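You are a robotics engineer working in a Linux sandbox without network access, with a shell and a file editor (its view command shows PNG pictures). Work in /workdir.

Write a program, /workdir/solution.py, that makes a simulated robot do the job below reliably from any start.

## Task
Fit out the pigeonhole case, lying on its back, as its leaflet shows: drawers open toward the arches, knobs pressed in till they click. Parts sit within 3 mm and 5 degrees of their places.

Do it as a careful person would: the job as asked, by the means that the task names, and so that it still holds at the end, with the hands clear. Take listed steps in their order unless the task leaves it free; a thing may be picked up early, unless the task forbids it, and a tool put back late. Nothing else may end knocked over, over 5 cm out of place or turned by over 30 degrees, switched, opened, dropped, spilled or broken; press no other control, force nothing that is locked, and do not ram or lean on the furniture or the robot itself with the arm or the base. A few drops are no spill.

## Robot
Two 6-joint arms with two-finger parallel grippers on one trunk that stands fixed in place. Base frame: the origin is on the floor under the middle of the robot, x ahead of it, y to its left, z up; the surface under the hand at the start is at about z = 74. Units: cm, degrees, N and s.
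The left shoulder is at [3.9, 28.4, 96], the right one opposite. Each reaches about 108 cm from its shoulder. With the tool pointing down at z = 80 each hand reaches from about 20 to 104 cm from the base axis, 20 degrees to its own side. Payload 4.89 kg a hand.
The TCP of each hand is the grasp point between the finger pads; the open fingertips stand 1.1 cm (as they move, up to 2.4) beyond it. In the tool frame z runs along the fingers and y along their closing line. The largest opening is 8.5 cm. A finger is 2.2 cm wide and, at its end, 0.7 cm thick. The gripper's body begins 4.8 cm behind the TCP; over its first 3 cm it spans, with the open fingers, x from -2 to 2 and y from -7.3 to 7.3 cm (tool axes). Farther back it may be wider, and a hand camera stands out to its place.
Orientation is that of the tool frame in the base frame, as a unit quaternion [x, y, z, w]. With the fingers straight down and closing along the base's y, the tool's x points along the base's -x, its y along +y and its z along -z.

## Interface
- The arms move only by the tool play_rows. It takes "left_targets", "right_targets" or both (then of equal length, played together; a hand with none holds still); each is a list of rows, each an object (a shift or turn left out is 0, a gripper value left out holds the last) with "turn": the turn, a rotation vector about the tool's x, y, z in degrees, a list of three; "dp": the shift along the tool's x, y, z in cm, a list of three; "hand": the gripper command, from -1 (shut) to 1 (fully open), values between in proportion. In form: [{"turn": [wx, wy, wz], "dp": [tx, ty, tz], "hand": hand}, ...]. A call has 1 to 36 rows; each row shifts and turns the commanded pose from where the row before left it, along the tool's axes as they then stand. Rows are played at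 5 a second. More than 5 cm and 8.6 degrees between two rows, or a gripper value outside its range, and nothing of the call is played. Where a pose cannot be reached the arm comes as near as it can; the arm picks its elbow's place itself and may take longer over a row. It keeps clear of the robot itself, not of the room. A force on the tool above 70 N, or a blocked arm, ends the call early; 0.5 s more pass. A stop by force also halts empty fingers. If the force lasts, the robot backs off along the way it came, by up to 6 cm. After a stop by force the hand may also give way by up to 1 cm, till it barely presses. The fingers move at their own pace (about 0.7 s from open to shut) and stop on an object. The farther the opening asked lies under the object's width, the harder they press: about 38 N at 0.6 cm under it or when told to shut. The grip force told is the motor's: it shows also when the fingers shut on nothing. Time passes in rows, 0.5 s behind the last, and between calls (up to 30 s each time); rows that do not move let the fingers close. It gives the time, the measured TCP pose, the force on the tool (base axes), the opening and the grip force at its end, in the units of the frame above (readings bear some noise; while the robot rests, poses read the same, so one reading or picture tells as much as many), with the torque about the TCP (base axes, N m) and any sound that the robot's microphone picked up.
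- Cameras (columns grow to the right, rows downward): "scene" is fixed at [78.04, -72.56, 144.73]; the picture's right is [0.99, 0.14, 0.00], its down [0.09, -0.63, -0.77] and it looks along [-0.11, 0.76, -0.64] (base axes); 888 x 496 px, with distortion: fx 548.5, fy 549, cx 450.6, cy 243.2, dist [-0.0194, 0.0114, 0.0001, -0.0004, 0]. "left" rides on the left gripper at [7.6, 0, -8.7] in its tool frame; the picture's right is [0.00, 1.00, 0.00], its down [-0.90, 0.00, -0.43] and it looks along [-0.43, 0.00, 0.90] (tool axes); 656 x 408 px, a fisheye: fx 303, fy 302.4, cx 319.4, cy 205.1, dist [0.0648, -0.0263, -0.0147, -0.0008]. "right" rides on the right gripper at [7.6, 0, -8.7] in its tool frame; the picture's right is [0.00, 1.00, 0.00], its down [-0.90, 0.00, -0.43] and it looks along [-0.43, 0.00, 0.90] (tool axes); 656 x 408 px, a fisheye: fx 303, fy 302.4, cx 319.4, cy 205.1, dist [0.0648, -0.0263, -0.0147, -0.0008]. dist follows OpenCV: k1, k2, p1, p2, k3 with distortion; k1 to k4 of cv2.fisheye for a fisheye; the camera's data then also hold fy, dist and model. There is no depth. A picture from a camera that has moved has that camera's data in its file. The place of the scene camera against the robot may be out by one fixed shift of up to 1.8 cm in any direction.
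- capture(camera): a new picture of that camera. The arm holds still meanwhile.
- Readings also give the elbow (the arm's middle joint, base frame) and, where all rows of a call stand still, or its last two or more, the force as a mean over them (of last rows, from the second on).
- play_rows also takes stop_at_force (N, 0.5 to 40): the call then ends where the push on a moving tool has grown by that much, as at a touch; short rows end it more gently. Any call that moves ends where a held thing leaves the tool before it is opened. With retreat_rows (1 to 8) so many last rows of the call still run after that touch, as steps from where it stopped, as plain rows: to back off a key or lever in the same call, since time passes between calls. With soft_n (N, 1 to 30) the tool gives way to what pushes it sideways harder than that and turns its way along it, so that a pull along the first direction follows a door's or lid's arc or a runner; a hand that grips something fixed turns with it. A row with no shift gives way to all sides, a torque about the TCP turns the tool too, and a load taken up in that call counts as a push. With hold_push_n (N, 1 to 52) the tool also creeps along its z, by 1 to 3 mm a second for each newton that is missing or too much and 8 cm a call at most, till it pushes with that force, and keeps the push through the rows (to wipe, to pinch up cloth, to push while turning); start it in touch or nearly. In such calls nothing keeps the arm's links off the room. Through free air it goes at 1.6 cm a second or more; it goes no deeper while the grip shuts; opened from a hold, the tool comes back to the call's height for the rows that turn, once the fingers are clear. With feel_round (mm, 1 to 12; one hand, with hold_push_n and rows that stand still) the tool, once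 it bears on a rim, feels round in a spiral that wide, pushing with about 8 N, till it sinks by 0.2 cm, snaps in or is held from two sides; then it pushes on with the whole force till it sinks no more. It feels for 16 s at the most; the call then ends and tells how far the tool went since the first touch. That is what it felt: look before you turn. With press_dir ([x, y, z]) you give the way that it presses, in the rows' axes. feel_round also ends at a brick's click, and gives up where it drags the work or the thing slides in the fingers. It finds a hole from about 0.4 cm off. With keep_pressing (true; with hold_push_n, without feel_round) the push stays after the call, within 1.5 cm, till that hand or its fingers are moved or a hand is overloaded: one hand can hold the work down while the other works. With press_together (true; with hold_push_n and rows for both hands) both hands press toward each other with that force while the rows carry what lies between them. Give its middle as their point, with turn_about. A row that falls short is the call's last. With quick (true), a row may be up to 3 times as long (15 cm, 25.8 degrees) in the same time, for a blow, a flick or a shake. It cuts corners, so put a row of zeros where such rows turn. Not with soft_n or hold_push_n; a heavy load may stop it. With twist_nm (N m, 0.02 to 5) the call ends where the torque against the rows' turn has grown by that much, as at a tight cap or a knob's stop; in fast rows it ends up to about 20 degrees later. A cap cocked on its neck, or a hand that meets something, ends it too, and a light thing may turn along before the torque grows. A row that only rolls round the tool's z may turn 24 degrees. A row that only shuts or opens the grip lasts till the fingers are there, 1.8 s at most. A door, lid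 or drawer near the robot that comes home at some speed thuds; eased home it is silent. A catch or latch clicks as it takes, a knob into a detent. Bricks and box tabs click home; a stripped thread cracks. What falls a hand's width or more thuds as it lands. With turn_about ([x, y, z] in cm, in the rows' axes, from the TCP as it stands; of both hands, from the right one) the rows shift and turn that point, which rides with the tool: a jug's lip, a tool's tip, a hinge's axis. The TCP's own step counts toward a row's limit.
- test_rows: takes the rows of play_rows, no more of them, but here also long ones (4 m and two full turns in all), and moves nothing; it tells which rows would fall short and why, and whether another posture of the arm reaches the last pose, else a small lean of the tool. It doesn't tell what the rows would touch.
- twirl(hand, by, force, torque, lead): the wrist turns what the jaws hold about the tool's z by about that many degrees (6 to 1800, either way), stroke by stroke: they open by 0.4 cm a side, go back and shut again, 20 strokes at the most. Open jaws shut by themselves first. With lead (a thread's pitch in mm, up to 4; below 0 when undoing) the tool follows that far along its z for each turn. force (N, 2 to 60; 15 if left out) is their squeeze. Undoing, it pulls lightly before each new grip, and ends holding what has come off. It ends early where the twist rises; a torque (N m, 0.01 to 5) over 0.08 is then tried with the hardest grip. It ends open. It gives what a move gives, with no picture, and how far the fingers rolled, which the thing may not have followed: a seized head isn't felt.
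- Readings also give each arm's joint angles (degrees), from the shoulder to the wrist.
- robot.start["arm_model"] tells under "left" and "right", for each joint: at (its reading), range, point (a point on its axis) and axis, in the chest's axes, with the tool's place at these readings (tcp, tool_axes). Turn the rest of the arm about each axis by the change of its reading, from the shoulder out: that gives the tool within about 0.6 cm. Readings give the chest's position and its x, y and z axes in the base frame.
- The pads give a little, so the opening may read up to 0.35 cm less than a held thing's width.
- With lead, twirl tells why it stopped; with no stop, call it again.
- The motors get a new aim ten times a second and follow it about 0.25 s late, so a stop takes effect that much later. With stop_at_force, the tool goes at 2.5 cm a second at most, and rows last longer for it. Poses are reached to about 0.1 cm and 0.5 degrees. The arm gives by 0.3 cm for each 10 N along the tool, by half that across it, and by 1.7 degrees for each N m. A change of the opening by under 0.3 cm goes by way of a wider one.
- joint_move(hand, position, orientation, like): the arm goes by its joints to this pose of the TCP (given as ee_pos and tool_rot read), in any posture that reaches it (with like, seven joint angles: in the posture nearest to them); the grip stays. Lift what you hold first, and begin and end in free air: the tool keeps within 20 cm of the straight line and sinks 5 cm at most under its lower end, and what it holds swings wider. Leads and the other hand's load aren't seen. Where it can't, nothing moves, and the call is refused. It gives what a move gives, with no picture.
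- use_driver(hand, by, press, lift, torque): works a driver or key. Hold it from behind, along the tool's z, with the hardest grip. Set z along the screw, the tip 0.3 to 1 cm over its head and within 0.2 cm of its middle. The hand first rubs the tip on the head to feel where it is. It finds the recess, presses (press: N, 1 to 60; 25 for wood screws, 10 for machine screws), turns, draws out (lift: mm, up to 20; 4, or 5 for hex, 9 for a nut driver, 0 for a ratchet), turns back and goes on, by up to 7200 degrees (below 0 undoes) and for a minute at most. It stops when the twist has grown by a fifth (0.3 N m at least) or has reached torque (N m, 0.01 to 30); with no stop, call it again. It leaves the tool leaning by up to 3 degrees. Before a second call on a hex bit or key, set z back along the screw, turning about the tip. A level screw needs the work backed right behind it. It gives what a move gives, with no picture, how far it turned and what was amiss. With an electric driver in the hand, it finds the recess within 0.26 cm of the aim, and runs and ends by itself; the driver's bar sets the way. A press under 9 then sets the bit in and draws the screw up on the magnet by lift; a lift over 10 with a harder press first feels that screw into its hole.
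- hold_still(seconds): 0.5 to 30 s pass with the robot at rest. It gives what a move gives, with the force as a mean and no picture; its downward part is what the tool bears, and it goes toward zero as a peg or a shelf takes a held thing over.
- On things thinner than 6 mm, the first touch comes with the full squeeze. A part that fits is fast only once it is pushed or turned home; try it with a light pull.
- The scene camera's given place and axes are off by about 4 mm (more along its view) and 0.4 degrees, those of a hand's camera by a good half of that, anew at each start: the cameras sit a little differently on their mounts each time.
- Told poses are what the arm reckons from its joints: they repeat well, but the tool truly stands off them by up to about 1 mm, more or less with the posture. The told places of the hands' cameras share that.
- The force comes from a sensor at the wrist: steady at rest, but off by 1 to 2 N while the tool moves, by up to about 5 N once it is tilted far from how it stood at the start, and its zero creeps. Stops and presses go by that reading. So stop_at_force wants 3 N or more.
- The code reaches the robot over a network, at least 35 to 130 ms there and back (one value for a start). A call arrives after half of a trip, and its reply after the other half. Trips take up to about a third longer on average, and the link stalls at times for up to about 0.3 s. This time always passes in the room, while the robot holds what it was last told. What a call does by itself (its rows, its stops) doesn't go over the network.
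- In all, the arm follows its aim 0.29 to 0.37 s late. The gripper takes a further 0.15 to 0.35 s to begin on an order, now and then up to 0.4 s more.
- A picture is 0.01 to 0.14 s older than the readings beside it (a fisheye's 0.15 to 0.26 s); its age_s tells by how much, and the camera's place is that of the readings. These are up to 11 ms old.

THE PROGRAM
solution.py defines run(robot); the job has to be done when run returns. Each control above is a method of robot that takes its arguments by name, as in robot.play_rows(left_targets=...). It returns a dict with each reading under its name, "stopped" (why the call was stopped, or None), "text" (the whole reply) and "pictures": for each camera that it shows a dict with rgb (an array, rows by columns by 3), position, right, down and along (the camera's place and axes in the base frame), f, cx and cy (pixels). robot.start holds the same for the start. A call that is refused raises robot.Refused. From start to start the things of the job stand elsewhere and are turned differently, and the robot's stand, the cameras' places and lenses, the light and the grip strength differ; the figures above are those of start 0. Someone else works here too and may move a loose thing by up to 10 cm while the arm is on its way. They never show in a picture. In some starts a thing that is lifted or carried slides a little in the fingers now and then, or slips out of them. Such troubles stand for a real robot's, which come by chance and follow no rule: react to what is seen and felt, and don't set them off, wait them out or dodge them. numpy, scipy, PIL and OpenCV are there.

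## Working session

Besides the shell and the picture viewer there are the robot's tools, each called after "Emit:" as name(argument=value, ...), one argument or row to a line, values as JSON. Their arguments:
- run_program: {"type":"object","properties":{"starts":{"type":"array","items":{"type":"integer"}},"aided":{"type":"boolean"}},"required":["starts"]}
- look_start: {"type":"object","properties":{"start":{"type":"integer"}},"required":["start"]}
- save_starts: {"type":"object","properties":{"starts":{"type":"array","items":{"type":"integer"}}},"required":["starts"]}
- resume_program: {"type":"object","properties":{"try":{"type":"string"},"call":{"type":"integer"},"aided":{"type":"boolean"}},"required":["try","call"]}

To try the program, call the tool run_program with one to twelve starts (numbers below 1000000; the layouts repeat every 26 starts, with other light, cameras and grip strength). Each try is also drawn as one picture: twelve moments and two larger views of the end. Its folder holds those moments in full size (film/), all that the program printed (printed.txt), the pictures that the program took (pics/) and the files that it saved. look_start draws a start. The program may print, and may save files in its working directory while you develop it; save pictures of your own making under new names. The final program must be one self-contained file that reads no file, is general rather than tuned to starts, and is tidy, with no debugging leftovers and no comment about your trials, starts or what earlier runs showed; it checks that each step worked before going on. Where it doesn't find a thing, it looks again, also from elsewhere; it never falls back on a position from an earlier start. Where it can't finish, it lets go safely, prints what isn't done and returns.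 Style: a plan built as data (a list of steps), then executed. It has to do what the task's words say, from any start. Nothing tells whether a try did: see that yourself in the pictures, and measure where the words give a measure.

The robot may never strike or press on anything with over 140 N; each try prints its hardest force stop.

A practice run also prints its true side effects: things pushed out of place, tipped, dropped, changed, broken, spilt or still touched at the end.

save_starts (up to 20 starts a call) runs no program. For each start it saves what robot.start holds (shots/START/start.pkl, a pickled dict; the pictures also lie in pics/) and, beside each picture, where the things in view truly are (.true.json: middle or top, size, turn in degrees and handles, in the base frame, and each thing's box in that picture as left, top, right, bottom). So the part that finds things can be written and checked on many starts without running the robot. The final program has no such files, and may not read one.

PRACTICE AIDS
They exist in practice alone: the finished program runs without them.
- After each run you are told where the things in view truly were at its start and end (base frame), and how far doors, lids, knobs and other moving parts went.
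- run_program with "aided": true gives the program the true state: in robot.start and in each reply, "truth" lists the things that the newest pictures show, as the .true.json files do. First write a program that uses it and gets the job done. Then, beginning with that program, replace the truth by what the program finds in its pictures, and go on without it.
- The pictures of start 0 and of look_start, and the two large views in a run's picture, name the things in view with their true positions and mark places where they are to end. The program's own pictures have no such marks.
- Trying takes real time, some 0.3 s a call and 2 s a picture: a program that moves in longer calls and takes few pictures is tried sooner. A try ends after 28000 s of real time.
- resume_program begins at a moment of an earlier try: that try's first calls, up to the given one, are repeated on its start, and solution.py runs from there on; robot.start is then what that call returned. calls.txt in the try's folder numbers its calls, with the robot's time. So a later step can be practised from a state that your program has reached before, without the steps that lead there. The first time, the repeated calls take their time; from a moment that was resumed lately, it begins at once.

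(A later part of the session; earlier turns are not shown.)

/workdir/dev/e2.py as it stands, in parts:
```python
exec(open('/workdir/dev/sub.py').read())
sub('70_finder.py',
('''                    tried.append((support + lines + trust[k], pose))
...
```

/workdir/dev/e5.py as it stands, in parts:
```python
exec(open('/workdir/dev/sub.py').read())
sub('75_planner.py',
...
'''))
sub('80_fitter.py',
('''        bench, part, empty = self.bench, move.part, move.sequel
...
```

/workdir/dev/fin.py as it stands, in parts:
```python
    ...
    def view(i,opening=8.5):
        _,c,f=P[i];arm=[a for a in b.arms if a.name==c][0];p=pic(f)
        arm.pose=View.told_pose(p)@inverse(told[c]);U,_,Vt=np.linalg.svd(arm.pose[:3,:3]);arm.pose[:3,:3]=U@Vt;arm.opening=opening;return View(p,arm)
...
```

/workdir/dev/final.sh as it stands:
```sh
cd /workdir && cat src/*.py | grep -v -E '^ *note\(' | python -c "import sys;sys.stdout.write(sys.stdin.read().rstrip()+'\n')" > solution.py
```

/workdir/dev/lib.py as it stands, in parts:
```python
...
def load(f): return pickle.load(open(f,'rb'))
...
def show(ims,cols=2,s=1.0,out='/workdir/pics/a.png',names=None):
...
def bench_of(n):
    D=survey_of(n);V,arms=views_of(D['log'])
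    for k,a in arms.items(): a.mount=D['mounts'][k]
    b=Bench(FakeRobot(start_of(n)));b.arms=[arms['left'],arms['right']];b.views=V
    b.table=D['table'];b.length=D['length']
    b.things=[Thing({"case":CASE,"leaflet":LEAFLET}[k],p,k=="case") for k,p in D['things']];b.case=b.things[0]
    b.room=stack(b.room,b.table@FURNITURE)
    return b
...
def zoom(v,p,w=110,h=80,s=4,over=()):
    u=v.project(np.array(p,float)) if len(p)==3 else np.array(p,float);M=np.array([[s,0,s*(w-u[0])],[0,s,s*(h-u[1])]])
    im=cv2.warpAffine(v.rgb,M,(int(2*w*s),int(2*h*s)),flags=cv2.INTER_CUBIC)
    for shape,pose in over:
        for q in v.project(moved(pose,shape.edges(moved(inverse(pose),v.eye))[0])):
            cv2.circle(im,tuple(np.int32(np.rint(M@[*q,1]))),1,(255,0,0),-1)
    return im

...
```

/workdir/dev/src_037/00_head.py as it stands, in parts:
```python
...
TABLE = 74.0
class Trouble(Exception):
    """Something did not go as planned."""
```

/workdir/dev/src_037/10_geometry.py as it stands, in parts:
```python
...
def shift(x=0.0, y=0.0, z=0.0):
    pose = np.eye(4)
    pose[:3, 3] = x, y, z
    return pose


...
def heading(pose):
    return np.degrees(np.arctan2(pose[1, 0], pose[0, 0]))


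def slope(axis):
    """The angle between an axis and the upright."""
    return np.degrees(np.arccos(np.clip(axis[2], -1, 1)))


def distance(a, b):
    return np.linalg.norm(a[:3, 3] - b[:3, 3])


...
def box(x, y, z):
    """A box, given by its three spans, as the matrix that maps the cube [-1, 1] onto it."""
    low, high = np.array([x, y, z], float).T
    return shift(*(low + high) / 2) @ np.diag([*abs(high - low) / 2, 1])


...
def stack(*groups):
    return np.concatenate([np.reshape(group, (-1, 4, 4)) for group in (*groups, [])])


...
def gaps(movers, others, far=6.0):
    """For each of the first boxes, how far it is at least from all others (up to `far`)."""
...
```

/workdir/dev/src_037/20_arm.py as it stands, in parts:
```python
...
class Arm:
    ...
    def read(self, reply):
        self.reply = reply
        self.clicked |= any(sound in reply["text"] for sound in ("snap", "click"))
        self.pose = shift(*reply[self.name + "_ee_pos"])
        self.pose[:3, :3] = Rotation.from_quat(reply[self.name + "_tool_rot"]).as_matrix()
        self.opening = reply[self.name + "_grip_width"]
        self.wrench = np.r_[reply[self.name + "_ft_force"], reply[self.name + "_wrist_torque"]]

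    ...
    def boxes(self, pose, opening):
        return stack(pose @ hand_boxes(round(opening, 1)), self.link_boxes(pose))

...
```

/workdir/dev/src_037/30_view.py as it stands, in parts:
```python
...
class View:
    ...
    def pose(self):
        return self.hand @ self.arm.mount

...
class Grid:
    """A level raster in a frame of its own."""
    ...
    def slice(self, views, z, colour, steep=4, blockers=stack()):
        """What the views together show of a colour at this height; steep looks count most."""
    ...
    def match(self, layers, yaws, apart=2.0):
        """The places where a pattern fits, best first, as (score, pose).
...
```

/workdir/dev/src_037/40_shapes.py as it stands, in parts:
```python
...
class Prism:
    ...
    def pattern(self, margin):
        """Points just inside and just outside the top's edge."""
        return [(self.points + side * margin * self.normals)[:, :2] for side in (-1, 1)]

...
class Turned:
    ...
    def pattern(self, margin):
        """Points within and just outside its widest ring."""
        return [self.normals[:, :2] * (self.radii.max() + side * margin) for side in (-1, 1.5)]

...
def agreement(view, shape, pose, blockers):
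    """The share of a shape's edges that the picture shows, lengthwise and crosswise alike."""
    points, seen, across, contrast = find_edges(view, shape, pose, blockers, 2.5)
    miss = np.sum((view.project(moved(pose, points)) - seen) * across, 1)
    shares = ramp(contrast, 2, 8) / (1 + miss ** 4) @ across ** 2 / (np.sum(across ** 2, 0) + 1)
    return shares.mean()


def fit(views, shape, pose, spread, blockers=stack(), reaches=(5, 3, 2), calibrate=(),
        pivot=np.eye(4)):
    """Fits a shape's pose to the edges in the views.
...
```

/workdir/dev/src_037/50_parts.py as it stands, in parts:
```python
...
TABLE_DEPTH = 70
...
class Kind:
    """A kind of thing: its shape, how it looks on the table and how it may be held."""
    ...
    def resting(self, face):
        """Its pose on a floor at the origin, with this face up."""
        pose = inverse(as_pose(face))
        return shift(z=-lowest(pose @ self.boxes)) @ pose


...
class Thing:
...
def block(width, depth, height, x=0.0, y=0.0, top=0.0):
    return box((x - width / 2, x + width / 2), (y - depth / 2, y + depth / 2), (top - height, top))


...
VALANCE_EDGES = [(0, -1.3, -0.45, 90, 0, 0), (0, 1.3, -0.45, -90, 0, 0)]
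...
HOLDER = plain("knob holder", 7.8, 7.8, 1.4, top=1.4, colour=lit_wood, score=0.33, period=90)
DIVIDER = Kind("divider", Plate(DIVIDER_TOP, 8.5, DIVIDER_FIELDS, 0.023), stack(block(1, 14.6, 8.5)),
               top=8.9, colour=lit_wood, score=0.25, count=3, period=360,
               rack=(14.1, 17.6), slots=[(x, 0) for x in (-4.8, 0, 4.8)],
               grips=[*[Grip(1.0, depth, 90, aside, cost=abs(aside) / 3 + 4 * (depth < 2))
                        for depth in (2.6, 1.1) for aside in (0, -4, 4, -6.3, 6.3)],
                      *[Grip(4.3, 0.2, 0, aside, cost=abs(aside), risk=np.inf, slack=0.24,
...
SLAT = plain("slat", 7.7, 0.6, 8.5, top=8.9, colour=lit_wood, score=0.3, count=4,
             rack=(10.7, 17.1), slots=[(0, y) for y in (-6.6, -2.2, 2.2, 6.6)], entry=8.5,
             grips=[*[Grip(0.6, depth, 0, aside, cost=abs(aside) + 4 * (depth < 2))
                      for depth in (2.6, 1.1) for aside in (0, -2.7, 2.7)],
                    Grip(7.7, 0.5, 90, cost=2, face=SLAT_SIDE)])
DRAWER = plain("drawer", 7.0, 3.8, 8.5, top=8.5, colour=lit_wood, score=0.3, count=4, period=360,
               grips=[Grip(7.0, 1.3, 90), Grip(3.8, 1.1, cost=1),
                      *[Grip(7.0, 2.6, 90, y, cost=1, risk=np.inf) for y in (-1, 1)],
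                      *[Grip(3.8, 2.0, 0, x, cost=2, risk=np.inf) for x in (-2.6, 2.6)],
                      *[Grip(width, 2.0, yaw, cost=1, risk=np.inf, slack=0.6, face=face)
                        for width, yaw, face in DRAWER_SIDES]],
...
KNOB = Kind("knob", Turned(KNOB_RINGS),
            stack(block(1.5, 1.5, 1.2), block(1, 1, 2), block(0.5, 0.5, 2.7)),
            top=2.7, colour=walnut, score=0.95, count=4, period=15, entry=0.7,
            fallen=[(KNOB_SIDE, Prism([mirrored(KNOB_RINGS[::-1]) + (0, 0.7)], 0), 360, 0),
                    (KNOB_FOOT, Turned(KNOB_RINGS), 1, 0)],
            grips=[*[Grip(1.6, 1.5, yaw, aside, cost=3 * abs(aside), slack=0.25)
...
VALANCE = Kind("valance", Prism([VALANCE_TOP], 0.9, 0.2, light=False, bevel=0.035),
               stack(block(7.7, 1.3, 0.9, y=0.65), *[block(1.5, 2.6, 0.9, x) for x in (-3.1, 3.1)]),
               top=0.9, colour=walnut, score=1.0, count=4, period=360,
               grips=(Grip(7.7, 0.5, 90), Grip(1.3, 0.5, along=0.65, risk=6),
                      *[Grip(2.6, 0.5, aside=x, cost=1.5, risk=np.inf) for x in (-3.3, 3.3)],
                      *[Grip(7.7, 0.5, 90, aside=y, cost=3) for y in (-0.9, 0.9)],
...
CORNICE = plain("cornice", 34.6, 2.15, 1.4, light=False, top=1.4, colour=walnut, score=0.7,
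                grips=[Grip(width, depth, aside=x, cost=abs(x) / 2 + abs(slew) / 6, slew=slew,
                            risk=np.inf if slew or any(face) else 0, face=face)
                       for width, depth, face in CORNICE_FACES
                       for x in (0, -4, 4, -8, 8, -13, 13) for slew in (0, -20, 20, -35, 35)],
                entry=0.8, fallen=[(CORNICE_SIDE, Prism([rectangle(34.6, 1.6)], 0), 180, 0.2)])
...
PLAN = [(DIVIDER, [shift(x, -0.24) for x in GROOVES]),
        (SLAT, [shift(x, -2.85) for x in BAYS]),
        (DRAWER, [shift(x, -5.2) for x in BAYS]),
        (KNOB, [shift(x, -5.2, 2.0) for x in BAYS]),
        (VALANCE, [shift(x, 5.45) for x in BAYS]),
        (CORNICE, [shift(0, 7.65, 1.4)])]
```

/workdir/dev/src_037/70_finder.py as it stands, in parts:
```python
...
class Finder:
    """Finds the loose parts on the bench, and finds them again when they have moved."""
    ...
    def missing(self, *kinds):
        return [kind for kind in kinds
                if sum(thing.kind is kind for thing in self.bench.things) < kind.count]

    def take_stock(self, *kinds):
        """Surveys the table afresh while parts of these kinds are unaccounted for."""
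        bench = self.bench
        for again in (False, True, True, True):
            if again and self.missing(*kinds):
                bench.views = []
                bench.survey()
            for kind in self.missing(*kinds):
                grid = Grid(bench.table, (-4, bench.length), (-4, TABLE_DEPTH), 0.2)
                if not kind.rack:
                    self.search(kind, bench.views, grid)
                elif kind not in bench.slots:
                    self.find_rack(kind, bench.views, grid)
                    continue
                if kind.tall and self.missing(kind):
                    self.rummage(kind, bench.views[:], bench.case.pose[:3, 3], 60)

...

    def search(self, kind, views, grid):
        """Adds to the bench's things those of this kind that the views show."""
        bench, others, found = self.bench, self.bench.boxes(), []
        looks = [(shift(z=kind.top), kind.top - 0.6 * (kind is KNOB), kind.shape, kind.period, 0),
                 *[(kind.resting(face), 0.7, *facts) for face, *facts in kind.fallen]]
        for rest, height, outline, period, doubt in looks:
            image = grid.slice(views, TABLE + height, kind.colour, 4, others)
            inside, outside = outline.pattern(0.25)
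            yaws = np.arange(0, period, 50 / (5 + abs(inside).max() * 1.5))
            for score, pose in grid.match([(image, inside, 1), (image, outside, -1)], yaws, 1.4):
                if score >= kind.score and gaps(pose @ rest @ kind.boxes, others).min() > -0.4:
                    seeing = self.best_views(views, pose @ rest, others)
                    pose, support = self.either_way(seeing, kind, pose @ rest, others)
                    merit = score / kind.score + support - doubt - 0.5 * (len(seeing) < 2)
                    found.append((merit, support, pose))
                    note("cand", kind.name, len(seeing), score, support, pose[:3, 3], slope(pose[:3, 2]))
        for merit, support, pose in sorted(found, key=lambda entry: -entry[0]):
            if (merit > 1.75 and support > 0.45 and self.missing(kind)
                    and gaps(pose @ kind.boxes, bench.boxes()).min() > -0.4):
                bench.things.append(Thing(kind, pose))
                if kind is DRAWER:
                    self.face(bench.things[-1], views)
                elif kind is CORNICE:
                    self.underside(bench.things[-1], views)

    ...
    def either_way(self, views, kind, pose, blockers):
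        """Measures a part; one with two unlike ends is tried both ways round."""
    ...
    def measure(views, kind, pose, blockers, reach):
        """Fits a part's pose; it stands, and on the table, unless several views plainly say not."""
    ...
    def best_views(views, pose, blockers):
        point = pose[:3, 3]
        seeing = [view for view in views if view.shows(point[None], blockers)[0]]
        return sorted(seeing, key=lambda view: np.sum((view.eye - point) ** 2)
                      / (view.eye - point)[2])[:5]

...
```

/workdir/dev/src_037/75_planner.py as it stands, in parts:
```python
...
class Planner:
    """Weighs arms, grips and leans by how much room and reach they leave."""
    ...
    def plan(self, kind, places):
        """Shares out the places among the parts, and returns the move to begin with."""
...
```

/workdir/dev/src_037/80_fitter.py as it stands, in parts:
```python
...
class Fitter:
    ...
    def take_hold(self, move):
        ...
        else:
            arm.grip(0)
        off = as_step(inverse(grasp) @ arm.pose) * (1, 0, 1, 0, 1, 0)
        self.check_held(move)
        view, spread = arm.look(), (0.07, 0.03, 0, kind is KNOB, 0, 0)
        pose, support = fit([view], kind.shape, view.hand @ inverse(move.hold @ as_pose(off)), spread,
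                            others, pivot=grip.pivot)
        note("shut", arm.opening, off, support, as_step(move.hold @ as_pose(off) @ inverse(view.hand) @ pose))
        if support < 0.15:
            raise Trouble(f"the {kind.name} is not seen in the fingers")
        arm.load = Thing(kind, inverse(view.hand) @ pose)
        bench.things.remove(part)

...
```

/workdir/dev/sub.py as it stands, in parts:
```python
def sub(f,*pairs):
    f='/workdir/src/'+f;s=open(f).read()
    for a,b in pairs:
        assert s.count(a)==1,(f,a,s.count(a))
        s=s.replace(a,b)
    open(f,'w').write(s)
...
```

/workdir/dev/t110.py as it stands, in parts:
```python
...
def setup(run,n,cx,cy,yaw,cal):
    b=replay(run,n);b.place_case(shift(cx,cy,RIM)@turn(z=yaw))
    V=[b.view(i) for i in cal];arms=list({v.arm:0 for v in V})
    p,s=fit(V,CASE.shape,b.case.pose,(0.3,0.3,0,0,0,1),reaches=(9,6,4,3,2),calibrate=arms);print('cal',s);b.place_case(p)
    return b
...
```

View /workdir/pics/a.png

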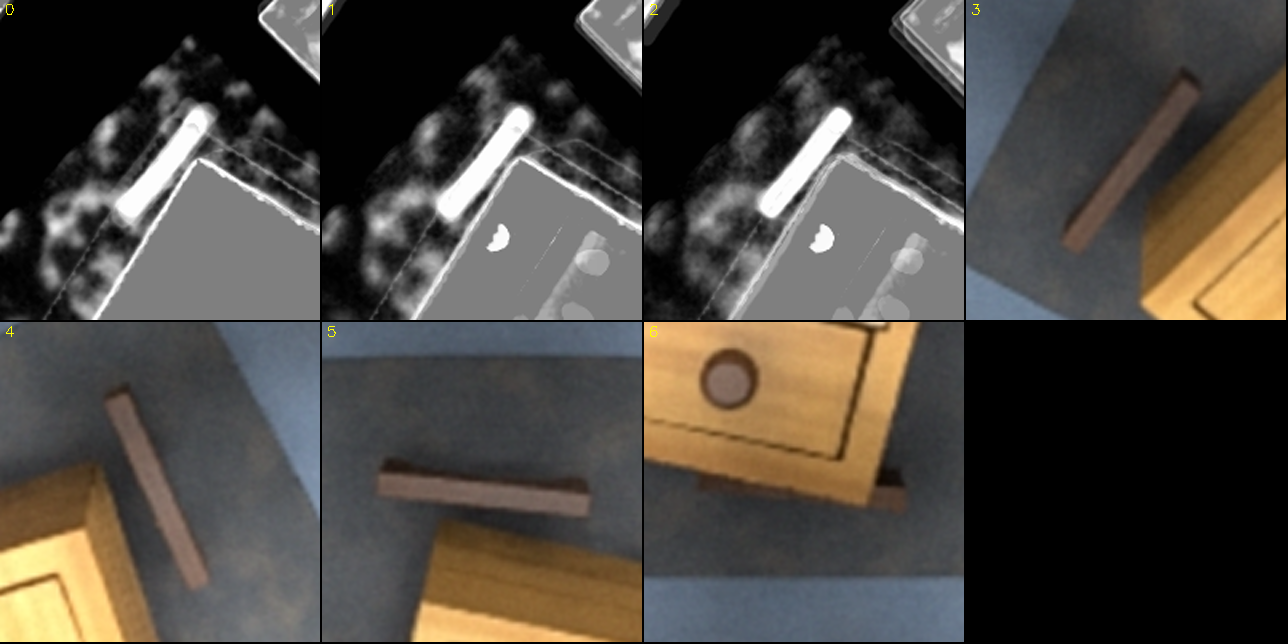

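```bash
cd /workdir; export OMP_NUM_THREADS=1; cat > dev/t111.py <<'EOF'
exec(open('/workdir/dev/t110.py').read())
b=setup('037_start115',115,72.7,10.1,-58,[122,123,124,125,126,129,132,133,134]);f=Finder(b)
face,outline,period,doubt=VALANCE.fallen[0]
for ids in ((122,123,124,125),range(126,136),range(136,146),range(146,156)):
  V=[b.view(i) for i in ids]
  g2=Grid(shift(72.2,-8.6,TABLE),(-10,10),(-10,10),0.2)
  for h in (0.7,1.6,2.0,2.3,2.6):
    image=g2.slice(V,TABLE+h,walnut,4,b.boxes());i,o=outline.pattern(0.25)
    s,p=g2.match([(image,i,1),(image,o,-1)],np.arange(0,180,4.6),1.4)[0]
    out=[]
    for face in VALANCE_EDGES:
        q=p@VALANCE.resting(face);S=f.best_views(V,q,b.boxes());q,su=f.either_way(S,VALANCE,q,b.boxes());out+=[len(S),round(su,2),(q@VALANCE.middle)[:3,3]]
    print(h,round(float(s),2),p[:2,3],round(heading(p)),*out)
print('---- 106')
b=setup('037_start106',106,68.4,23.5,-45,[118,119,120,121,137,138,139,140]);f=Finder(b)
ims=[]
for grp in ((134,135,136),(141,142,143),(148,149,150)):
    V=[b.view(i,o) for i,o in zip(grp,(3,3,1.6))]
    v=V[2];tcp=v.hand[:3,3];p=shift(*tcp[:2],TABLE+2.7)
    p,s=f.measure(V[:2],KNOB,p,b.boxes(),6);print('pick',s,p[:3,3],tcp,agreement(V[1],KNOB.shape,p,b.boxes()))
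    q,s=fit([v],KNOB.shape,p,(0.07,0.03,0,1,0,0),b.boxes());print(' shut',s,q[:3,3])
    ims+=[zoom(w,p[:3,3],60,45,3,[(KNOB.shape,p)]) for w in V]+[np.uint8(255*(zoom(v,p[:3,3],60,45,3)/255.)**0.5)]
show(ims,4,1)
EOF
time python dev/t111.py; grep -n -A12 '^1062 ' runs/037_start106/calls.txt; sed -n 1,190p src/20_arm.py | grep -n -A28 'def grip'
```

```text
cal 0.8951911220715166
0.7 0.88 [72.8 -8.8] 129 3 0.71 [72.28 -8.45 75.98] 3 0.71 [72.28 -8.45 75.98]
1.6 0.86 [72.6 -8.8] 129 3 0.72 [72.28 -8.45 75.98] 3 0.71 [72.28 -8.45 75.98]
2.0 0.9 [72.6 -8.8] 129 3 0.72 [72.28 -8.45 75.98] 3 0.71 [72.28 -8.45 75.98]
2.3 0.91 [72.6 -8.8] 129 3 0.72 [72.28 -8.45 75.98] 3 0.71 [72.28 -8.45 75.98]
2.6 1.0 [72.4 -8.8] 129 3 0.72 [72.28 -8.45 75.99] 3 0.72 [72.27 -8.45 75.99]
0.7 0.84 [72.4 -8.6] 129 5 0.79 [72.25 -8.49 76.16] 5 0.79 [72.25 -8.49 76.16]
1.6 0.87 [72.4 -8.8] 129 5 0.79 [72.25 -8.49 76.16] 5 0.79 [72.25 -8.49 76.16]
2.0 0.8 [72.6 -9. ] 129 5 0.79 [72.26 -8.49 76.16] 5 0.79 [72.26 -8.49 76.16]
2.3 0.75 [72.4 -9. ] 133 5 0.8 [72.26 -8.49 76.16] 5 0.8 [72.26 -8.49 76.16]
2.6 0.73 [72.6 -8.8] 129 5 0.79 [72.26 -8.49 76.16] 5 0.79 [72.26 -8.49 76.16]
0.7 0.61 [78.8 -6.6] 32 4 0.45 [78.3  -6.94 76.02] 5 0.41 [78.3  -6.93 76.01]
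1.6 0.72 [72.2 -8.8] 129 5 0.8 [72.24 -8.48 76.19] 5 0.8 [72.24 -8.48 76.19]
2.0 0.7 [72.2 -9. ] 133 5 0.63 [72.19 -8.53 74.92] 5 0.63 [72.19 -8.53 74.92]
2.3 0.62 [78.8 -6.4] 32 0 0.0 [78.8  -6.4  74.65] 5 0.51 [78.39 -6.39 74.52]
2.6 0.62 [78.8 -6.4] 32 0 0.0 [78.8  -6.4  74.65] 5 0.51 [78.39 -6.39 74.52]
0.7 0.85 [72.4 -8.6] 129 5 0.82 [72.27 -8.48 76.13] 5 0.82 [72.27 -8.48 76.13]
1.6 0.85 [72.6 -9. ] 129 5 0.82 [72.27 -8.49 76.14] 5 0.82 [72.27 -8.49 76.14]
2.0 0.79 [72.6 -9. ] 129 5 0.82 [72.27 -8.49 76.14] 5 0.82 [72.27 -8.49 76.14]
2.3 0.74 [72.6 -9. ] 133 5 0.82 [72.27 -8.49 76.14] 5 0.82 [72.27 -8.49 76.14]
2.6 0.76 [72.6 -8.8] 129 5 0.82 [72.27 -8.48 76.14] 5 0.82 [72.27 -8.48 76.14]
---- 106
cal 0.8017661388550548
pick 0.3795620437956204 [83.27  9.7  76.7 ] [83.31  9.69 77.85] 0.25697065859878243
 shut 0.0 [83.27  9.7  76.7 ]
pick 0.39416058394160586 [83.15  9.58 76.7 ] [83.26  9.56 77.83] 0.28515599996733065
 shut 0.0 [83.15  9.58 76.7 ]
pick 0.5625 [82.86  9.84 76.7 ] [82.64  9.99 77.8 ] 0.38199638506026945
 shut 0.0 [82.86  9.84 76.7 ]
1062:1062 1842.6 s capture
1063-1063 1843.7 s play_rows
1064-1064 1844.6 s play_rows
1065-1065 1845.4 s play_rows
1066-1066 1846.3 s play_rows
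1067-1067 1847.2 s play_rows
1068-1068 1848.7 s play_rows
1069-1069 1849.7 s hold_still
1070-1070 1849.8 s capture
1071-1071 1851.1 s play_rows
1072-1072 1853.3 s play_rows
1073-1073 1859.3 s play_rows
1074-1074 1860.3 s hold_still
180:    def grip(self, opening):
181-        self.play([self.pose], opening)
182-
183-    def wait(self, seconds=0.5):
184-        self.read(self.robot.hold_still(seconds=seconds))
185-
186-    def look(self):
187-        self.wait()
188-        return View(self.robot.capture(camera=self.name)["pictures"][self.name], self)
189-
190-
real	0m11.548s
user	0m10.153s
sys	0m0.297s
```

View /workdir/pics/a.png

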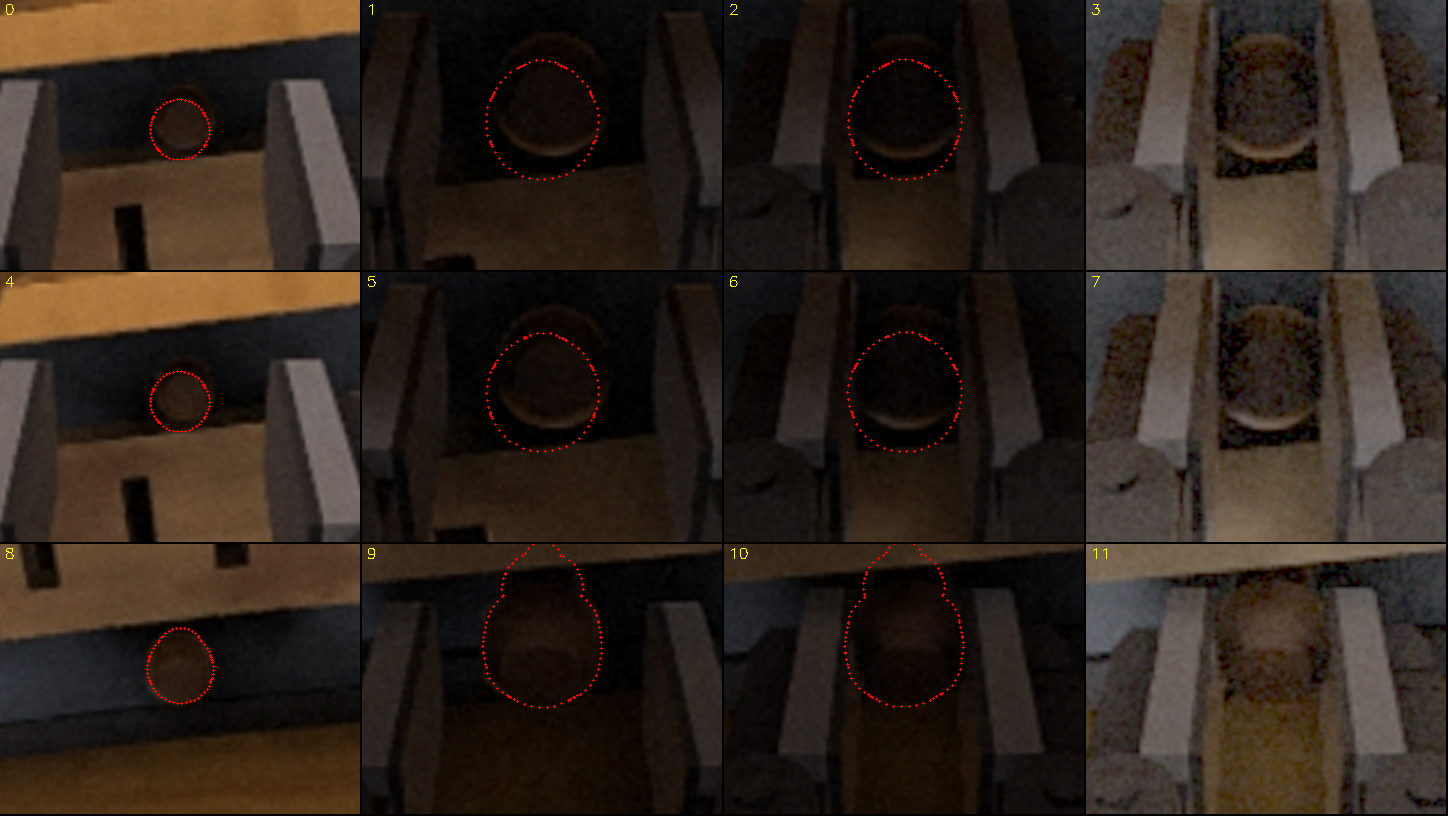

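```bash
cd /workdir; export OMP_NUM_THREADS=1; cat > /tmp/e.py <<'EOF'
exec(open('/workdir/dev/sub.py').read())
sub('80_fitter.py',("""        if support < 0.15:
            raise Trouble(f"the {kind.name} is not seen""","""        if 0 < support < 0.15:      # in deep shadow no edge shows, and the opening has to tell
            raise Trouble(f"the {kind.name} is not seen"""))
sub('70_finder.py',("""        for again in (False, True, True, True):
            if again and self.missing(*kinds):""","""        for surveys in range(4):
            if surveys and self.missing(*kinds):"""),
("""                    self.search(kind, bench.views, grid)
""","""                    self.search(kind, bench.views, grid, faint=surveys > 1)
"""),
('''    def search(self, kind, views, grid):
        """Adds to the bench's things those of this kind that the views show."""
''','''    def search(self, kind, views, grid, faint=False):
        """Adds to the bench's things those of this kind that the views show.

        With `faint`, a clear outline makes up for a colour that stands out little.
        """
'''),
("""                if score >= kind.score and gaps(pose @ rest @ kind.boxes, others).min() > -0.4:
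""","""                if (score >= kind.score * (0.7 if faint else 1)
                        and gaps(pose @ rest @ kind.boxes, others).min() > -0.4):
"""),
("""            if (merit > 1.75 and support > 0.45 and self.missing(kind)
                    and gaps(pose @ kind.boxes, bench.boxes()).min() > -0.4):
""","""            if (merit > (1.1 if faint and support > 0.75 else 1.75) and support > 0.45
                    and self.missing(kind) and gaps(pose @ kind.boxes, bench.boxes()).min() > -0.4):
"""))
EOF
python /tmp/e.py; diff -ru dev/src_037 src | grep '^[+-]'
cat > dev/t112.py <<'EOF'
exec(open('/workdir/dev/t110.py').read())
LOG=False
def furnish(b,n,valances):
    D=[(k,p) for k,p in load(f'/workdir/dev/found{n%26}.pkl')];old=bench_of(n%26)
    b.table,b.length,b.room=old.table,old.length,old.room;r=0
    b.unknown=stack(b.table @ box((0, b.length), (0, TABLE_DEPTH), (0, 10.2)))
    for k,p in D:
        if k=='rack': b.things.append(Thing(Kind('rack',None,stack(block(*(DIVIDER,SLAT)[r].rack,1.9))),p));r+=1
        elif k=='leaflet': b.things.append(Thing(KN[k],p))
    for kind,places in PLAN[:4]:
        b.things+=[Thing(kind,b.case.pose@p,True) for p in places]
    b.calibrated=list(b.arms);b.active=b.arms[0]
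run,n,c,cal,groups={'115':('037_start115',115,(72.7,10.1,-58),[122,123,124,125,126,129,132,133,134],(range(126,136),range(136,146),range(146,156))),
 '107':('037_start107',107,(67.9,9.7,-54),[127,128,129,130,131,134,137,138,139],(range(131,141),range(141,151),range(151,161)))}[sys.argv[1]]
b=setup(run,n,*c,cal);furnish(b,n,0);f=Finder(b)
grid=Grid(b.table,(-4,b.length),(-4,TABLE_DEPTH),0.2)
V=[b.view(i) for i in groups[0]]
for k in (HOLDER,CORNICE,VALANCE): f.search(k,V,grid)
base=b.things[:];print([(t.kind.name,t.pose[:3,3]) for t in base if not t.fitted])
for g in groups:
    b.things=base[:];V=[b.view(i) for i in g];f.search(VALANCE,V,grid,True)
    print(g,[(t.pose[:3,3],round(t.tilt)) for t in b.things if t not in base])
    keep=b.things[:]
    for kind in (KNOB,CORNICE,DRAWER):      # would a part that is truly gone be imagined?
        b.things=keep[:];kind.count+=1;f.face=f.underside=lambda *a:0;f.search(kind,V,grid,True);kind.count-=1
        print('    extra',kind.name,[(t.pose[:3,3],round(t.tilt)) for t in b.things if t not in keep])
    b.things=keep
if n==115:
    for a in b.arms: a.pose=a.rest
    P=Planner(b);places=list(PLAN[4][1])
    for leg in range(4):
        m=P.plan(VALANCE,places);print(m.arm.name,round(m.part.tilt),m.grip,m.place is not None,round(m.cost,1),slope(-(m.part.pose@m.hold)[:3,2]),slope(m.goal[:3,2]))
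        if m.place is not None: break
        b.things=[t for t in b.things if t is not m.part and not (t.kind is VALANCE and distance(t.pose@VALANCE.middle,m.part.pose@VALANCE.middle)<1)]+[Thing(VALANCE,m.goal)]
EOF
(python dev/t112.py 107 > /tmp/a.txt 2>&1 &); time python dev/t112.py 115; sleep 2; cat /tmp/a.txt
```

```text
--- dev/src_037/70_finder.py	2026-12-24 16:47:47.120053666 +0000
+++ src/70_finder.py	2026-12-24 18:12:36.145239363 +0000
-        for again in (False, True, True, True):
-            if again and self.missing(*kinds):
+        for surveys in range(4):
+            if surveys and self.missing(*kinds):
-                    self.search(kind, bench.views, grid)
+                    self.search(kind, bench.views, grid, faint=surveys > 1)
-    def search(self, kind, views, grid):
-        """Adds to the bench's things those of this kind that the views show."""
+    def search(self, kind, views, grid, faint=False):
+        """Adds to the bench's things those of this kind that the views show.
+
+        With `faint`, a clear outline makes up for a colour that stands out little.
+        """
-                if score >= kind.score and gaps(pose @ rest @ kind.boxes, others).min() > -0.4:
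+                if (score >= kind.score * (0.7 if faint else 1)
+                        and gaps(pose @ rest @ kind.boxes, others).min() > -0.4):
-            if (merit > 1.75 and support > 0.45 and self.missing(kind)
-                    and gaps(pose @ kind.boxes, bench.boxes()).min() > -0.4):
+            if (merit > (1.1 if faint and support > 0.75 else 1.75) and support > 0.45
+                    and self.missing(kind) and gaps(pose @ kind.boxes, bench.boxes()).min() > -0.4):
--- dev/src_037/80_fitter.py	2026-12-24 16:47:47.120071063 +0000
+++ src/80_fitter.py	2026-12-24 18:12:36.144988913 +0000
-        if support < 0.15:
+        if 0 < support < 0.15:      # in deep shadow no edge shows, and the opening has to tell
cal 0.8951911220715166
[('leaflet', array([86.47, 16.17, 74.5 ])), ('rack', array([48.85, 22.98, 82.9 ])), ('rack', array([ 87.95, -15.35,  82.84])), ('knob holder', array([ 77.79, -30.09,  75.4 ])), ('cornice', array([ 99.16, -27.36,  75.4 ])), ('valance', array([ 62.39, -20.54,  74.9 ])), ('valance', array([ 57.77, -10.7 ,  74.9 ])), ('valance', array([ 68.54, -28.33,  74.9 ]))]
range(126, 136) [(array([71.9 , -8.76, 75.5 ]), 90)]
    extra knob []
    extra cornice []
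    extra drawer []
range(136, 146) []
    extra knob []
    extra cornice []
    extra drawer []
range(146, 156) [(array([71.92, -8.76, 75.48]), 90)]
    extra knob [(array([50.02, 32.95, 76.7 ]), 0)]
    extra cornice []
    extra drawer []
left 90 Grip(width=7.7, depth=0.5, yaw=90, aside=0.0, along=0.0, cost=0.0, risk=0.0, slew=0.0, slack=0.35, face=(0, 0, 0, 0, 0, 0), by_touch=False) False 4.5 55.36715963963658 0.0
left 0 Grip(width=7.7, depth=0.5, yaw=90, aside=0.0, along=0.0, cost=0.0, risk=0.0, slew=0.0, slack=0.35, face=(0, 0, 0, 0, 0, 0), by_touch=False) True 0.0 0.0 0.0
cal 0.8983900765373449
[('leaflet', array([77.81, 22.61, 74.5 ])), ('rack', array([45.39, 26.49, 82.93])), ('rack', array([ 84.35, -11.83,  82.92])), ('knob holder', array([ 74.29, -26.71,  75.4 ])), ('cornice', array([ 91.02, -23.6 ,  75.4 ])), ('valance', array([54.88, -2.67, 74.9 ])), ('valance', array([ 69.8 , -18.66,  74.9 ]))]
range(131, 141) []
    extra knob []
    extra cornice []
    extra drawer []
range(141, 151) []
    extra knob []
    extra cornice []
    extra drawer []
range(151, 161) [(array([ 80.78, -17.59,  74.9 ]), 0)]
    extra knob []
    extra cornice []
    extra drawer []
real	2m21.862s
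user	2m12.666s
sys	0m1.122s
```

```bash
cd /workdir; export OMP_NUM_THREADS=1; sed -i 's/rack,1.9))),p))/rack,1.9,top=-7))),p))/; s/^for g in groups:/for g in groups[-1:]:/' dev/t112.py; (python dev/t112.py 107 > /tmp/a.txt 2>&1 &); python dev/t112.py 115 | tail -6 | cut -c1-200; sleep 1; tail -4 /tmp/a.txt; sh dev/final.sh; python dev/unused.py; awk 'length>104{print FILENAME": "FNR": "length}' solution.py; grep -c 'note(' solution.py; python -c "import solution"; cp solution.py dev/final_038.py
```

```text
range(146, 156) [(array([71.92, -8.76, 75.48]), 90)]
    extra knob []
    extra cornice []
    extra drawer []
left 90 Grip(width=7.7, depth=0.5, yaw=90, aside=0.0, along=0.0, cost=0.0, risk=0.0, slew=0.0, slack=0.35, face=(0, 0, 0, 0, 0, 0), by_touch=False) False 4.5 55.36715963963658 0.0
left 0 Grip(width=7.7, depth=0.5, yaw=90, aside=0.0, along=0.0, cost=0.0, risk=0.0, slew=0.0, slack=0.35, face=(0, 0, 0, 0, 0, 0), by_touch=False) True 0.0 0.0 0.0
range(151, 161) []
    extra knob []
    extra cornice []
    extra drawer []
unused top run
table_top {'light', 'green'}
orange {'light'}
lit_wood {'green'}
paper {'green'}
0
```

Emit:
run_program(
  starts=[106,115,118,119,132,133],
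  aided=false,
)

```text
start 106: the program ran to its end; ended at 2070 s after 1318 calls; force stops 0; side effects: none; picture: runs/038_start106/film.png
truly, at the start (base frame, cm): pigeonhole case middle [68.4, 23.5, 79.2], turned -45.0 degrees; grooved divider middle [45.5, 47.6, 78.6], turned -45.0 degrees; grooved divider middle [48.9, 44.2, 78.6], turned -45.0 degrees; grooved divider middle [52.3, 40.8, 78.6], turned -45.0 degrees; shelf slat middle [83.2, 1.2, 78.6], turned -45.0 degrees; stamp drawer middle [37.3, 36.4, 78.2], turned 73.0 degrees; arched valance middle [58.5, 3.5, 74.4], turned -4.0 degrees; shelf slat middle [86.3, 4.3, 78.6], turned -45.0 degrees; stamp drawer middle [35.0, 26.7, 78.2], turned -37.0 degrees; arched valance middle [68.8, -5.2, 74.4], turned -46.0 degrees; shelf slat middle [89.4, 7.4, 78.6], turned -45.0 degrees; stamp drawer middle [44.1, 29.2, 78.2], turned 122.0 degrees; arched valance middle [64.1, 7.8, 74.4], turned -37.0 degrees; shelf slat middle [92.6, 10.5, 78.6], turned -45.0 degrees; stamp drawer middle [47.4, 17.3, 78.2], turned 7.0 degrees; arched valance middle [73.1, 0.2, 74.4], turned -42.0 degrees
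truly, at the end (base frame, cm): pigeonhole case middle [68.4, 23.5, 79.2], turned -45.0 degrees; grooved divider middle [62.5, 29.2, 79.0], turned -45.0 degrees; grooved divider middle [68.3, 23.4, 79.0], turned -45.0 degrees; grooved divider middle [74.0, 17.5, 79.0], turned -45.0 degrees; shelf slat middle [57.7, 30.1, 79.0], turned -45.0 degrees; stamp drawer middle [73.4, 11.2, 79.0], turned -45.0 degrees; arched valance middle [81.0, 18.6, 82.8], turned -44.0 degrees; shelf slat middle [63.5, 24.4, 79.0], turned -45.0 degrees; stamp drawer middle [61.8, 22.7, 79.0], turned -45.0 degrees; arched valance middle [75.2, 24.4, 82.8], turned -45.0 degrees; shelf slat middle [69.3, 18.5, 79.0], turned -45.0 degrees; stamp drawer middle [56.0, 28.5, 79.0], turned -45.0 degrees; arched valance middle [63.6, 36.0, 82.8], turned -46.0 degrees; shelf slat middle [75.1, 12.7, 79.0], turned -45.0 degrees; stamp drawer middle [67.7, 17.0, 79.0], turned -45.0 degrees; arched valance middle [69.4, 30.2, 82.8], turned -45.0 degrees

start 115: the program ran to its end; ended at 2081 s after 1206 calls; force stops 0; side effects: none; picture: runs/038_start115/film.png
truly, at the start (base frame, cm): pigeonhole case middle [72.7, 10.1, 79.2], turned -58.0 degrees; grooved divider middle [45.5, 26.4, 78.6], turned -45.0 degrees; grooved divider middle [48.9, 23.0, 78.6], turned -45.0 degrees; grooved divider middle [52.3, 19.6, 78.6], turned -45.0 degrees; shelf slat middle [83.2, -20.0, 78.6], turned -45.0 degrees; stamp drawer middle [30.3, 13.0, 78.2], turned 43.0 degrees; arched valance middle [62.2, -20.7, 74.4], turned -58.0 degrees; shelf slat middle [86.3, -16.9, 78.6], turned -45.0 degrees; stamp drawer middle [38.9, 11.3, 78.2], turned 22.0 degrees; arched valance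 middle [68.4, -28.4, 74.4], turned -24.0 degrees; shelf slat middle [89.4, -13.8, 78.6], turned -45.0 degrees; stamp drawer middle [44.3, 2.4, 78.2], turned -96.0 degrees; arched valance middle [57.7, -10.8, 74.4], turned -55.0 degrees; shelf slat middle [92.6, -10.7, 78.6], turned -45.0 degrees; stamp drawer middle [50.1, -5.0, 78.2], turned -162.0 degrees; arched valance middle [67.2, -17.3, 74.4], turned -37.0 degrees
truly, at the end (base frame, cm): pigeonhole case middle [72.7, 10.1, 79.2], turned -58.0 degrees; grooved divider middle [68.2, 17.0, 79.0], turned -58.0 degrees; grooved divider middle [72.6, 10.1, 79.0], turned -58.0 degrees; grooved divider middle [76.9, 3.1, 79.0], turned -58.0 degrees; shelf slat middle [63.8, 19.1, 79.0], turned -58.0 degrees; stamp drawer middle [74.8, -3.0, 79.0], turned -58.0 degrees; arched valance middle [72.2, -10.8, 74.7], turned -26.0 degrees; shelf slat middle [68.1, 12.1, 79.0], turned -58.0 degrees; stamp drawer middle [61.7, 17.9, 79.0], turned -58.0 degrees; arched valance middle [83.9, 2.6, 82.8], turned -58.0 degrees; shelf slat middle [72.5, 5.2, 79.0], turned -58.0 degrees; stamp drawer middle [70.4, 3.8, 79.0], turned -58.0 degrees; arched valance middle [75.2, 16.5, 82.8], turned -58.0 degrees; shelf slat middle [76.8, -1.8, 79.0], turned -58.0 degrees; stamp drawer middle [66.0, 10.8, 79.0], turned -58.0 degrees; arched valance middle [70.8, 23.5, 82.8], turned -58.0 degrees
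Stopped: no valance can be taken to its place.  Not fitted: 1 x valance, 1 x cornice

start 118: the program ran to its end; ended at 2165 s after 1304 calls; force stops 0; side effects: none; picture: runs/038_start118/film.png
truly, at the start (base frame, cm): pigeonhole case middle [72.0, 5.8, 79.2], turned -45.0 degrees; grooved divider middle [49.0, 29.9, 78.6], turned -45.0 degrees; grooved divider middle [52.4, 26.5, 78.6], turned -45.0 degrees; grooved divider middle [55.8, 23.1, 78.6], turned -45.0 degrees; shelf slat middle [86.8, -16.5, 78.6], turned -45.0 degrees; stamp drawer middle [39.8, 15.3, 78.2], turned -19.0 degrees; arched valance middle [66.7, -16.3, 74.4], turned -34.0 degrees; shelf slat middle [89.9, -13.4, 78.6], turned -45.0 degrees; stamp drawer middle [48.2, 5.2, 78.2], turned -118.0 degrees; arched valance middle [105.7, -29.0, 74.4], turned 97.0 degrees; shelf slat middle [93.0, -10.3, 78.6], turned -45.0 degrees; stamp drawer middle [58.3, 0.4, 78.2], turned 129.0 degrees; arched valance middle [70.7, -11.2, 74.4], turned -45.0 degrees; shelf slat middle [96.1, -7.1, 78.6], turned -45.0 degrees; stamp drawer middle [54.7, -8.4, 78.2], turned -172.0 degrees; arched valance middle [72.5, -24.2, 74.4], turned -2.0 degrees
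truly, at the end (base frame, cm): pigeonhole case middle [72.0, 5.8, 79.2], turned -45.0 degrees; grooved divider middle [66.0, 11.4, 79.0], turned -45.0 degrees; grooved divider middle [71.8, 5.7, 79.0], turned -45.0 degrees; grooved divider middle [77.6, -0.1, 79.0], turned -45.0 degrees; shelf slat middle [61.2, 12.5, 79.0], turned -45.0 degrees; stamp drawer middle [65.4, 5.1, 79.0], turned -45.0 degrees; arched valance middle [78.7, 6.7, 82.8], turned -45.0 degrees; shelf slat middle [67.1, 6.7, 79.0], turned -45.0 degrees; stamp drawer middle [71.2, -0.7, 79.0], turned -45.0 degrees; arched valance middle [84.6, 1.0, 82.8], turned -45.0 degrees; shelf slat middle [72.8, 0.9, 79.0], turned -45.0 degrees; stamp drawer middle [59.7, 10.8, 79.0], turned -45.0 degrees; arched valance middle [67.1, 18.3, 82.8], turned -46.0 degrees; shelf slat middle [78.7, -4.9, 79.0], turned -45.0 degrees; stamp drawer middle [77.1, -6.5, 79.0], turned -45.0 degrees; arched valance middle [72.9, 12.5, 82.8], turned -45.0 degrees

start 119: the program ran to its end; ended at 2926 s after 1755 calls; force stops 0; side effects: none; picture: runs/038_start119/film.png
truly, at the start (base frame, cm): pigeonhole case middle [68.4, 2.3, 79.2], turned -45.0 degrees; grooved divider middle [45.5, 26.4, 78.6], turned -45.0 degrees; grooved divider middle [48.9, 23.0, 78.6], turned -45.0 degrees; grooved divider middle [52.3, 19.6, 78.6], turned -45.0 degrees; shelf slat middle [83.2, -20.0, 78.6], turned -45.0 degrees; stamp drawer middle [33.0, 16.6, 78.2], turned -161.0 degrees; arched valance middle [70.9, -21.6, 74.4], turned 138.0 degrees; shelf slat middle [86.3, -16.9, 78.6], turned -45.0 degrees; stamp drawer middle [35.4, 6.7, 78.2], turned 154.0 degrees; arched valance middle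 [67.3, -26.7, 74.4], turned -47.0 degrees; shelf slat middle [89.4, -13.8, 78.6], turned -45.0 degrees; stamp drawer middle [44.5, 0.3, 78.2], turned 114.0 degrees; arched valance middle [64.2, -13.9, 74.4], turned -59.0 degrees; shelf slat middle [92.6, -10.7, 78.6], turned -45.0 degrees; stamp drawer middle [54.4, -7.1, 78.2], turned -50.0 degrees; arched valance middle [98.2, -3.9, 74.4], turned 73.0 degrees
truly, at the end (base frame, cm): pigeonhole case middle [68.4, 2.3, 79.2], turned -45.0 degrees; grooved divider middle [62.5, 7.8, 79.0], turned -45.0 degrees; grooved divider middle [68.3, 2.1, 79.0], turned -45.0 degrees; grooved divider middle [74.2, -3.6, 79.0], turned -45.0 degrees; shelf slat middle [63.5, 3.1, 79.0], turned 136.0 degrees; stamp drawer middle [73.4, -10.0, 79.0], turned -45.0 degrees; arched valance middle [81.0, -2.5, 82.8], turned -45.0 degrees; shelf slat middle [57.7, 8.9, 79.0], turned -46.0 degrees; stamp drawer middle [56.1, 7.2, 79.0], turned -45.0 degrees; arched valance middle [75.1, 3.2, 82.8], turned -44.0 degrees; shelf slat middle [69.3, -2.6, 79.0], turned 135.0 degrees; stamp drawer middle [61.8, 1.4, 79.0], turned -45.0 degrees; arched valance middle [63.6, 14.8, 82.8], turned -46.0 degrees; shelf slat middle [75.1, -8.4, 79.0], turned 134.0 degrees; stamp drawer middle [67.7, -4.3, 79.0], turned -45.0 degrees; arched valance middle [69.3, 8.9, 82.8], turned -45.0 degrees

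start 132: the program ran to its end; ended at 1469 s after 870 calls; force stops 0; side effects: none; picture: runs/038_start132/film.png
truly, at the start (base frame, cm): pigeonhole case middle [68.4, 23.5, 79.2], turned -45.0 degrees; grooved divider middle [45.5, 47.6, 78.6], turned -45.0 degrees; grooved divider middle [48.9, 44.2, 78.6], turned -45.0 degrees; grooved divider middle [52.3, 40.8, 78.6], turned -45.0 degrees; shelf slat middle [83.2, 1.2, 78.6], turned -45.0 degrees; stamp drawer middle [37.3, 36.4, 78.2], turned 73.0 degrees; arched valance middle [58.5, 3.5, 74.4], turned -4.0 degrees; shelf slat middle [86.3, 4.3, 78.6], turned -45.0 degrees; stamp drawer middle [35.0, 26.7, 78.2], turned -37.0 degrees; arched valance middle [68.8, -5.2, 74.4], turned -46.0 degrees; shelf slat middle [89.4, 7.4, 78.6], turned -45.0 degrees; stamp drawer middle [44.1, 29.2, 78.2], turned 122.0 degrees; arched valance middle [64.1, 7.8, 74.4], turned -37.0 degrees; shelf slat middle [92.6, 10.5, 78.6], turned -45.0 degrees; stamp drawer middle [47.4, 17.3, 78.2], turned 7.0 degrees; arched valance middle [73.1, 0.2, 74.4], turned -42.0 degrees
truly, at the end (base frame, cm): pigeonhole case middle [68.4, 23.5, 79.2], turned -45.0 degrees; grooved divider middle [62.5, 29.2, 79.0], turned -45.0 degrees; grooved divider middle [68.3, 23.3, 79.0], turned -45.0 degrees; grooved divider middle [74.1, 17.5, 79.0], turned -45.0 degrees; shelf slat middle [57.7, 30.2, 79.0], turned -45.0 degrees; stamp drawer middle [73.5, 11.0, 79.0], turned -45.0 degrees; arched valance middle [58.5, 3.5, 74.4], turned -4.0 degrees; shelf slat middle [63.5, 24.3, 79.0], turned -46.0 degrees; stamp drawer middle [67.7, 16.9, 79.0], turned -45.0 degrees; arched valance middle [68.8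, -5.2, 74.4], turned -46.0 degrees; shelf slat middle [69.3, 18.5, 79.0], turned -45.0 degrees; stamp drawer middle [56.0, 28.4, 79.0], turned -45.0 degrees; arched valance middle [64.1, 7.8, 74.4], turned -37.0 degrees; shelf slat middle [75.1, 12.7, 79.0], turned -45.0 degrees; stamp drawer middle [61.9, 22.6, 79.0], turned -45.0 degrees; arched valance middle [73.1, 0.2, 74.4], turned -42.0 degrees
Stopped: no knob can be taken to its place.  Not fitted: 1 x knob, 4 x valance, 1 x cornice

start 133: the program ran to its end; ended at 1851 s after 1187 calls; force stops 0; side effects: none; picture: runs/038_start133/film.png
truly, at the start (base frame, cm): pigeonhole case middle [67.9, 9.7, 79.2], turned -54.0 degrees; grooved divider middle [41.9, 29.9, 78.6], turned -45.0 degrees; grooved divider middle [45.3, 26.5, 78.6], turned -45.0 degrees; grooved divider middle [48.7, 23.1, 78.6], turned -45.0 degrees; shelf slat middle [79.7, -16.5, 78.6], turned -45.0 degrees; stamp drawer middle [29.3, 17.8, 78.2], turned -94.0 degrees; arched valance middle [54.8, -2.6, 74.4], turned 132.0 degrees; shelf slat middle [82.8, -13.4, 78.6], turned -45.0 degrees; stamp drawer middle [36.2, 11.3, 78.2], turned -123.0 degrees; arched valance middle [63.8, -23.3, 74.4], turned -126.0 degrees; shelf slat middle [85.9, -10.3, 78.6], turned -45.0 degrees; stamp drawer middle [45.8, 0.6, 78.2], turned 33.0 degrees; arched valance middle [61.0, -9.8, 74.4], turned -46.0 degrees; shelf slat middle [89.0, -7.1, 78.6], turned -45.0 degrees; stamp drawer middle [50.6, -10.5, 78.2], turned -13.0 degrees; arched valance middle [69.7, -18.7, 74.4], turned -54.0 degrees
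truly, at the end (base frame, cm): pigeonhole case middle [67.9, 9.7, 79.2], turned -54.0 degrees; grooved divider middle [62.8, 16.2, 79.0], turned -54.0 degrees; grooved divider middle [67.7, 9.6, 79.0], turned -54.0 degrees; grooved divider middle [72.5, 3.0, 79.0], turned -54.0 degrees; shelf slat middle [58.3, 18.0, 79.0], turned -55.0 degrees; stamp drawer middle [70.8, -3.3, 79.0], turned -54.0 degrees; arched valance middle [79.5, 2.9, 82.8], turned -54.0 degrees; shelf slat middle [63.1, 11.4, 79.0], turned -54.0 degrees; stamp drawer middle [61.2, 10.0, 79.0], turned -54.0 degrees; arched valance middle [74.6, 9.5, 82.8], turned -55.0 degrees; shelf slat middle [67.9, 4.7, 79.0], turned -54.0 degrees; stamp drawer middle [56.4, 16.7, 79.0], turned -54.0 degrees; arched valance middle [65.1, 22.9, 82.8], turned -55.0 degrees; shelf slat middle [72.7, -1.9, 79.0], turned -54.0 degrees; stamp drawer middle [65.9, 3.3, 79.0], turned -54.0 degrees; arched valance middle [69.8, 16.2, 82.8], turned -54.0 degrees
```

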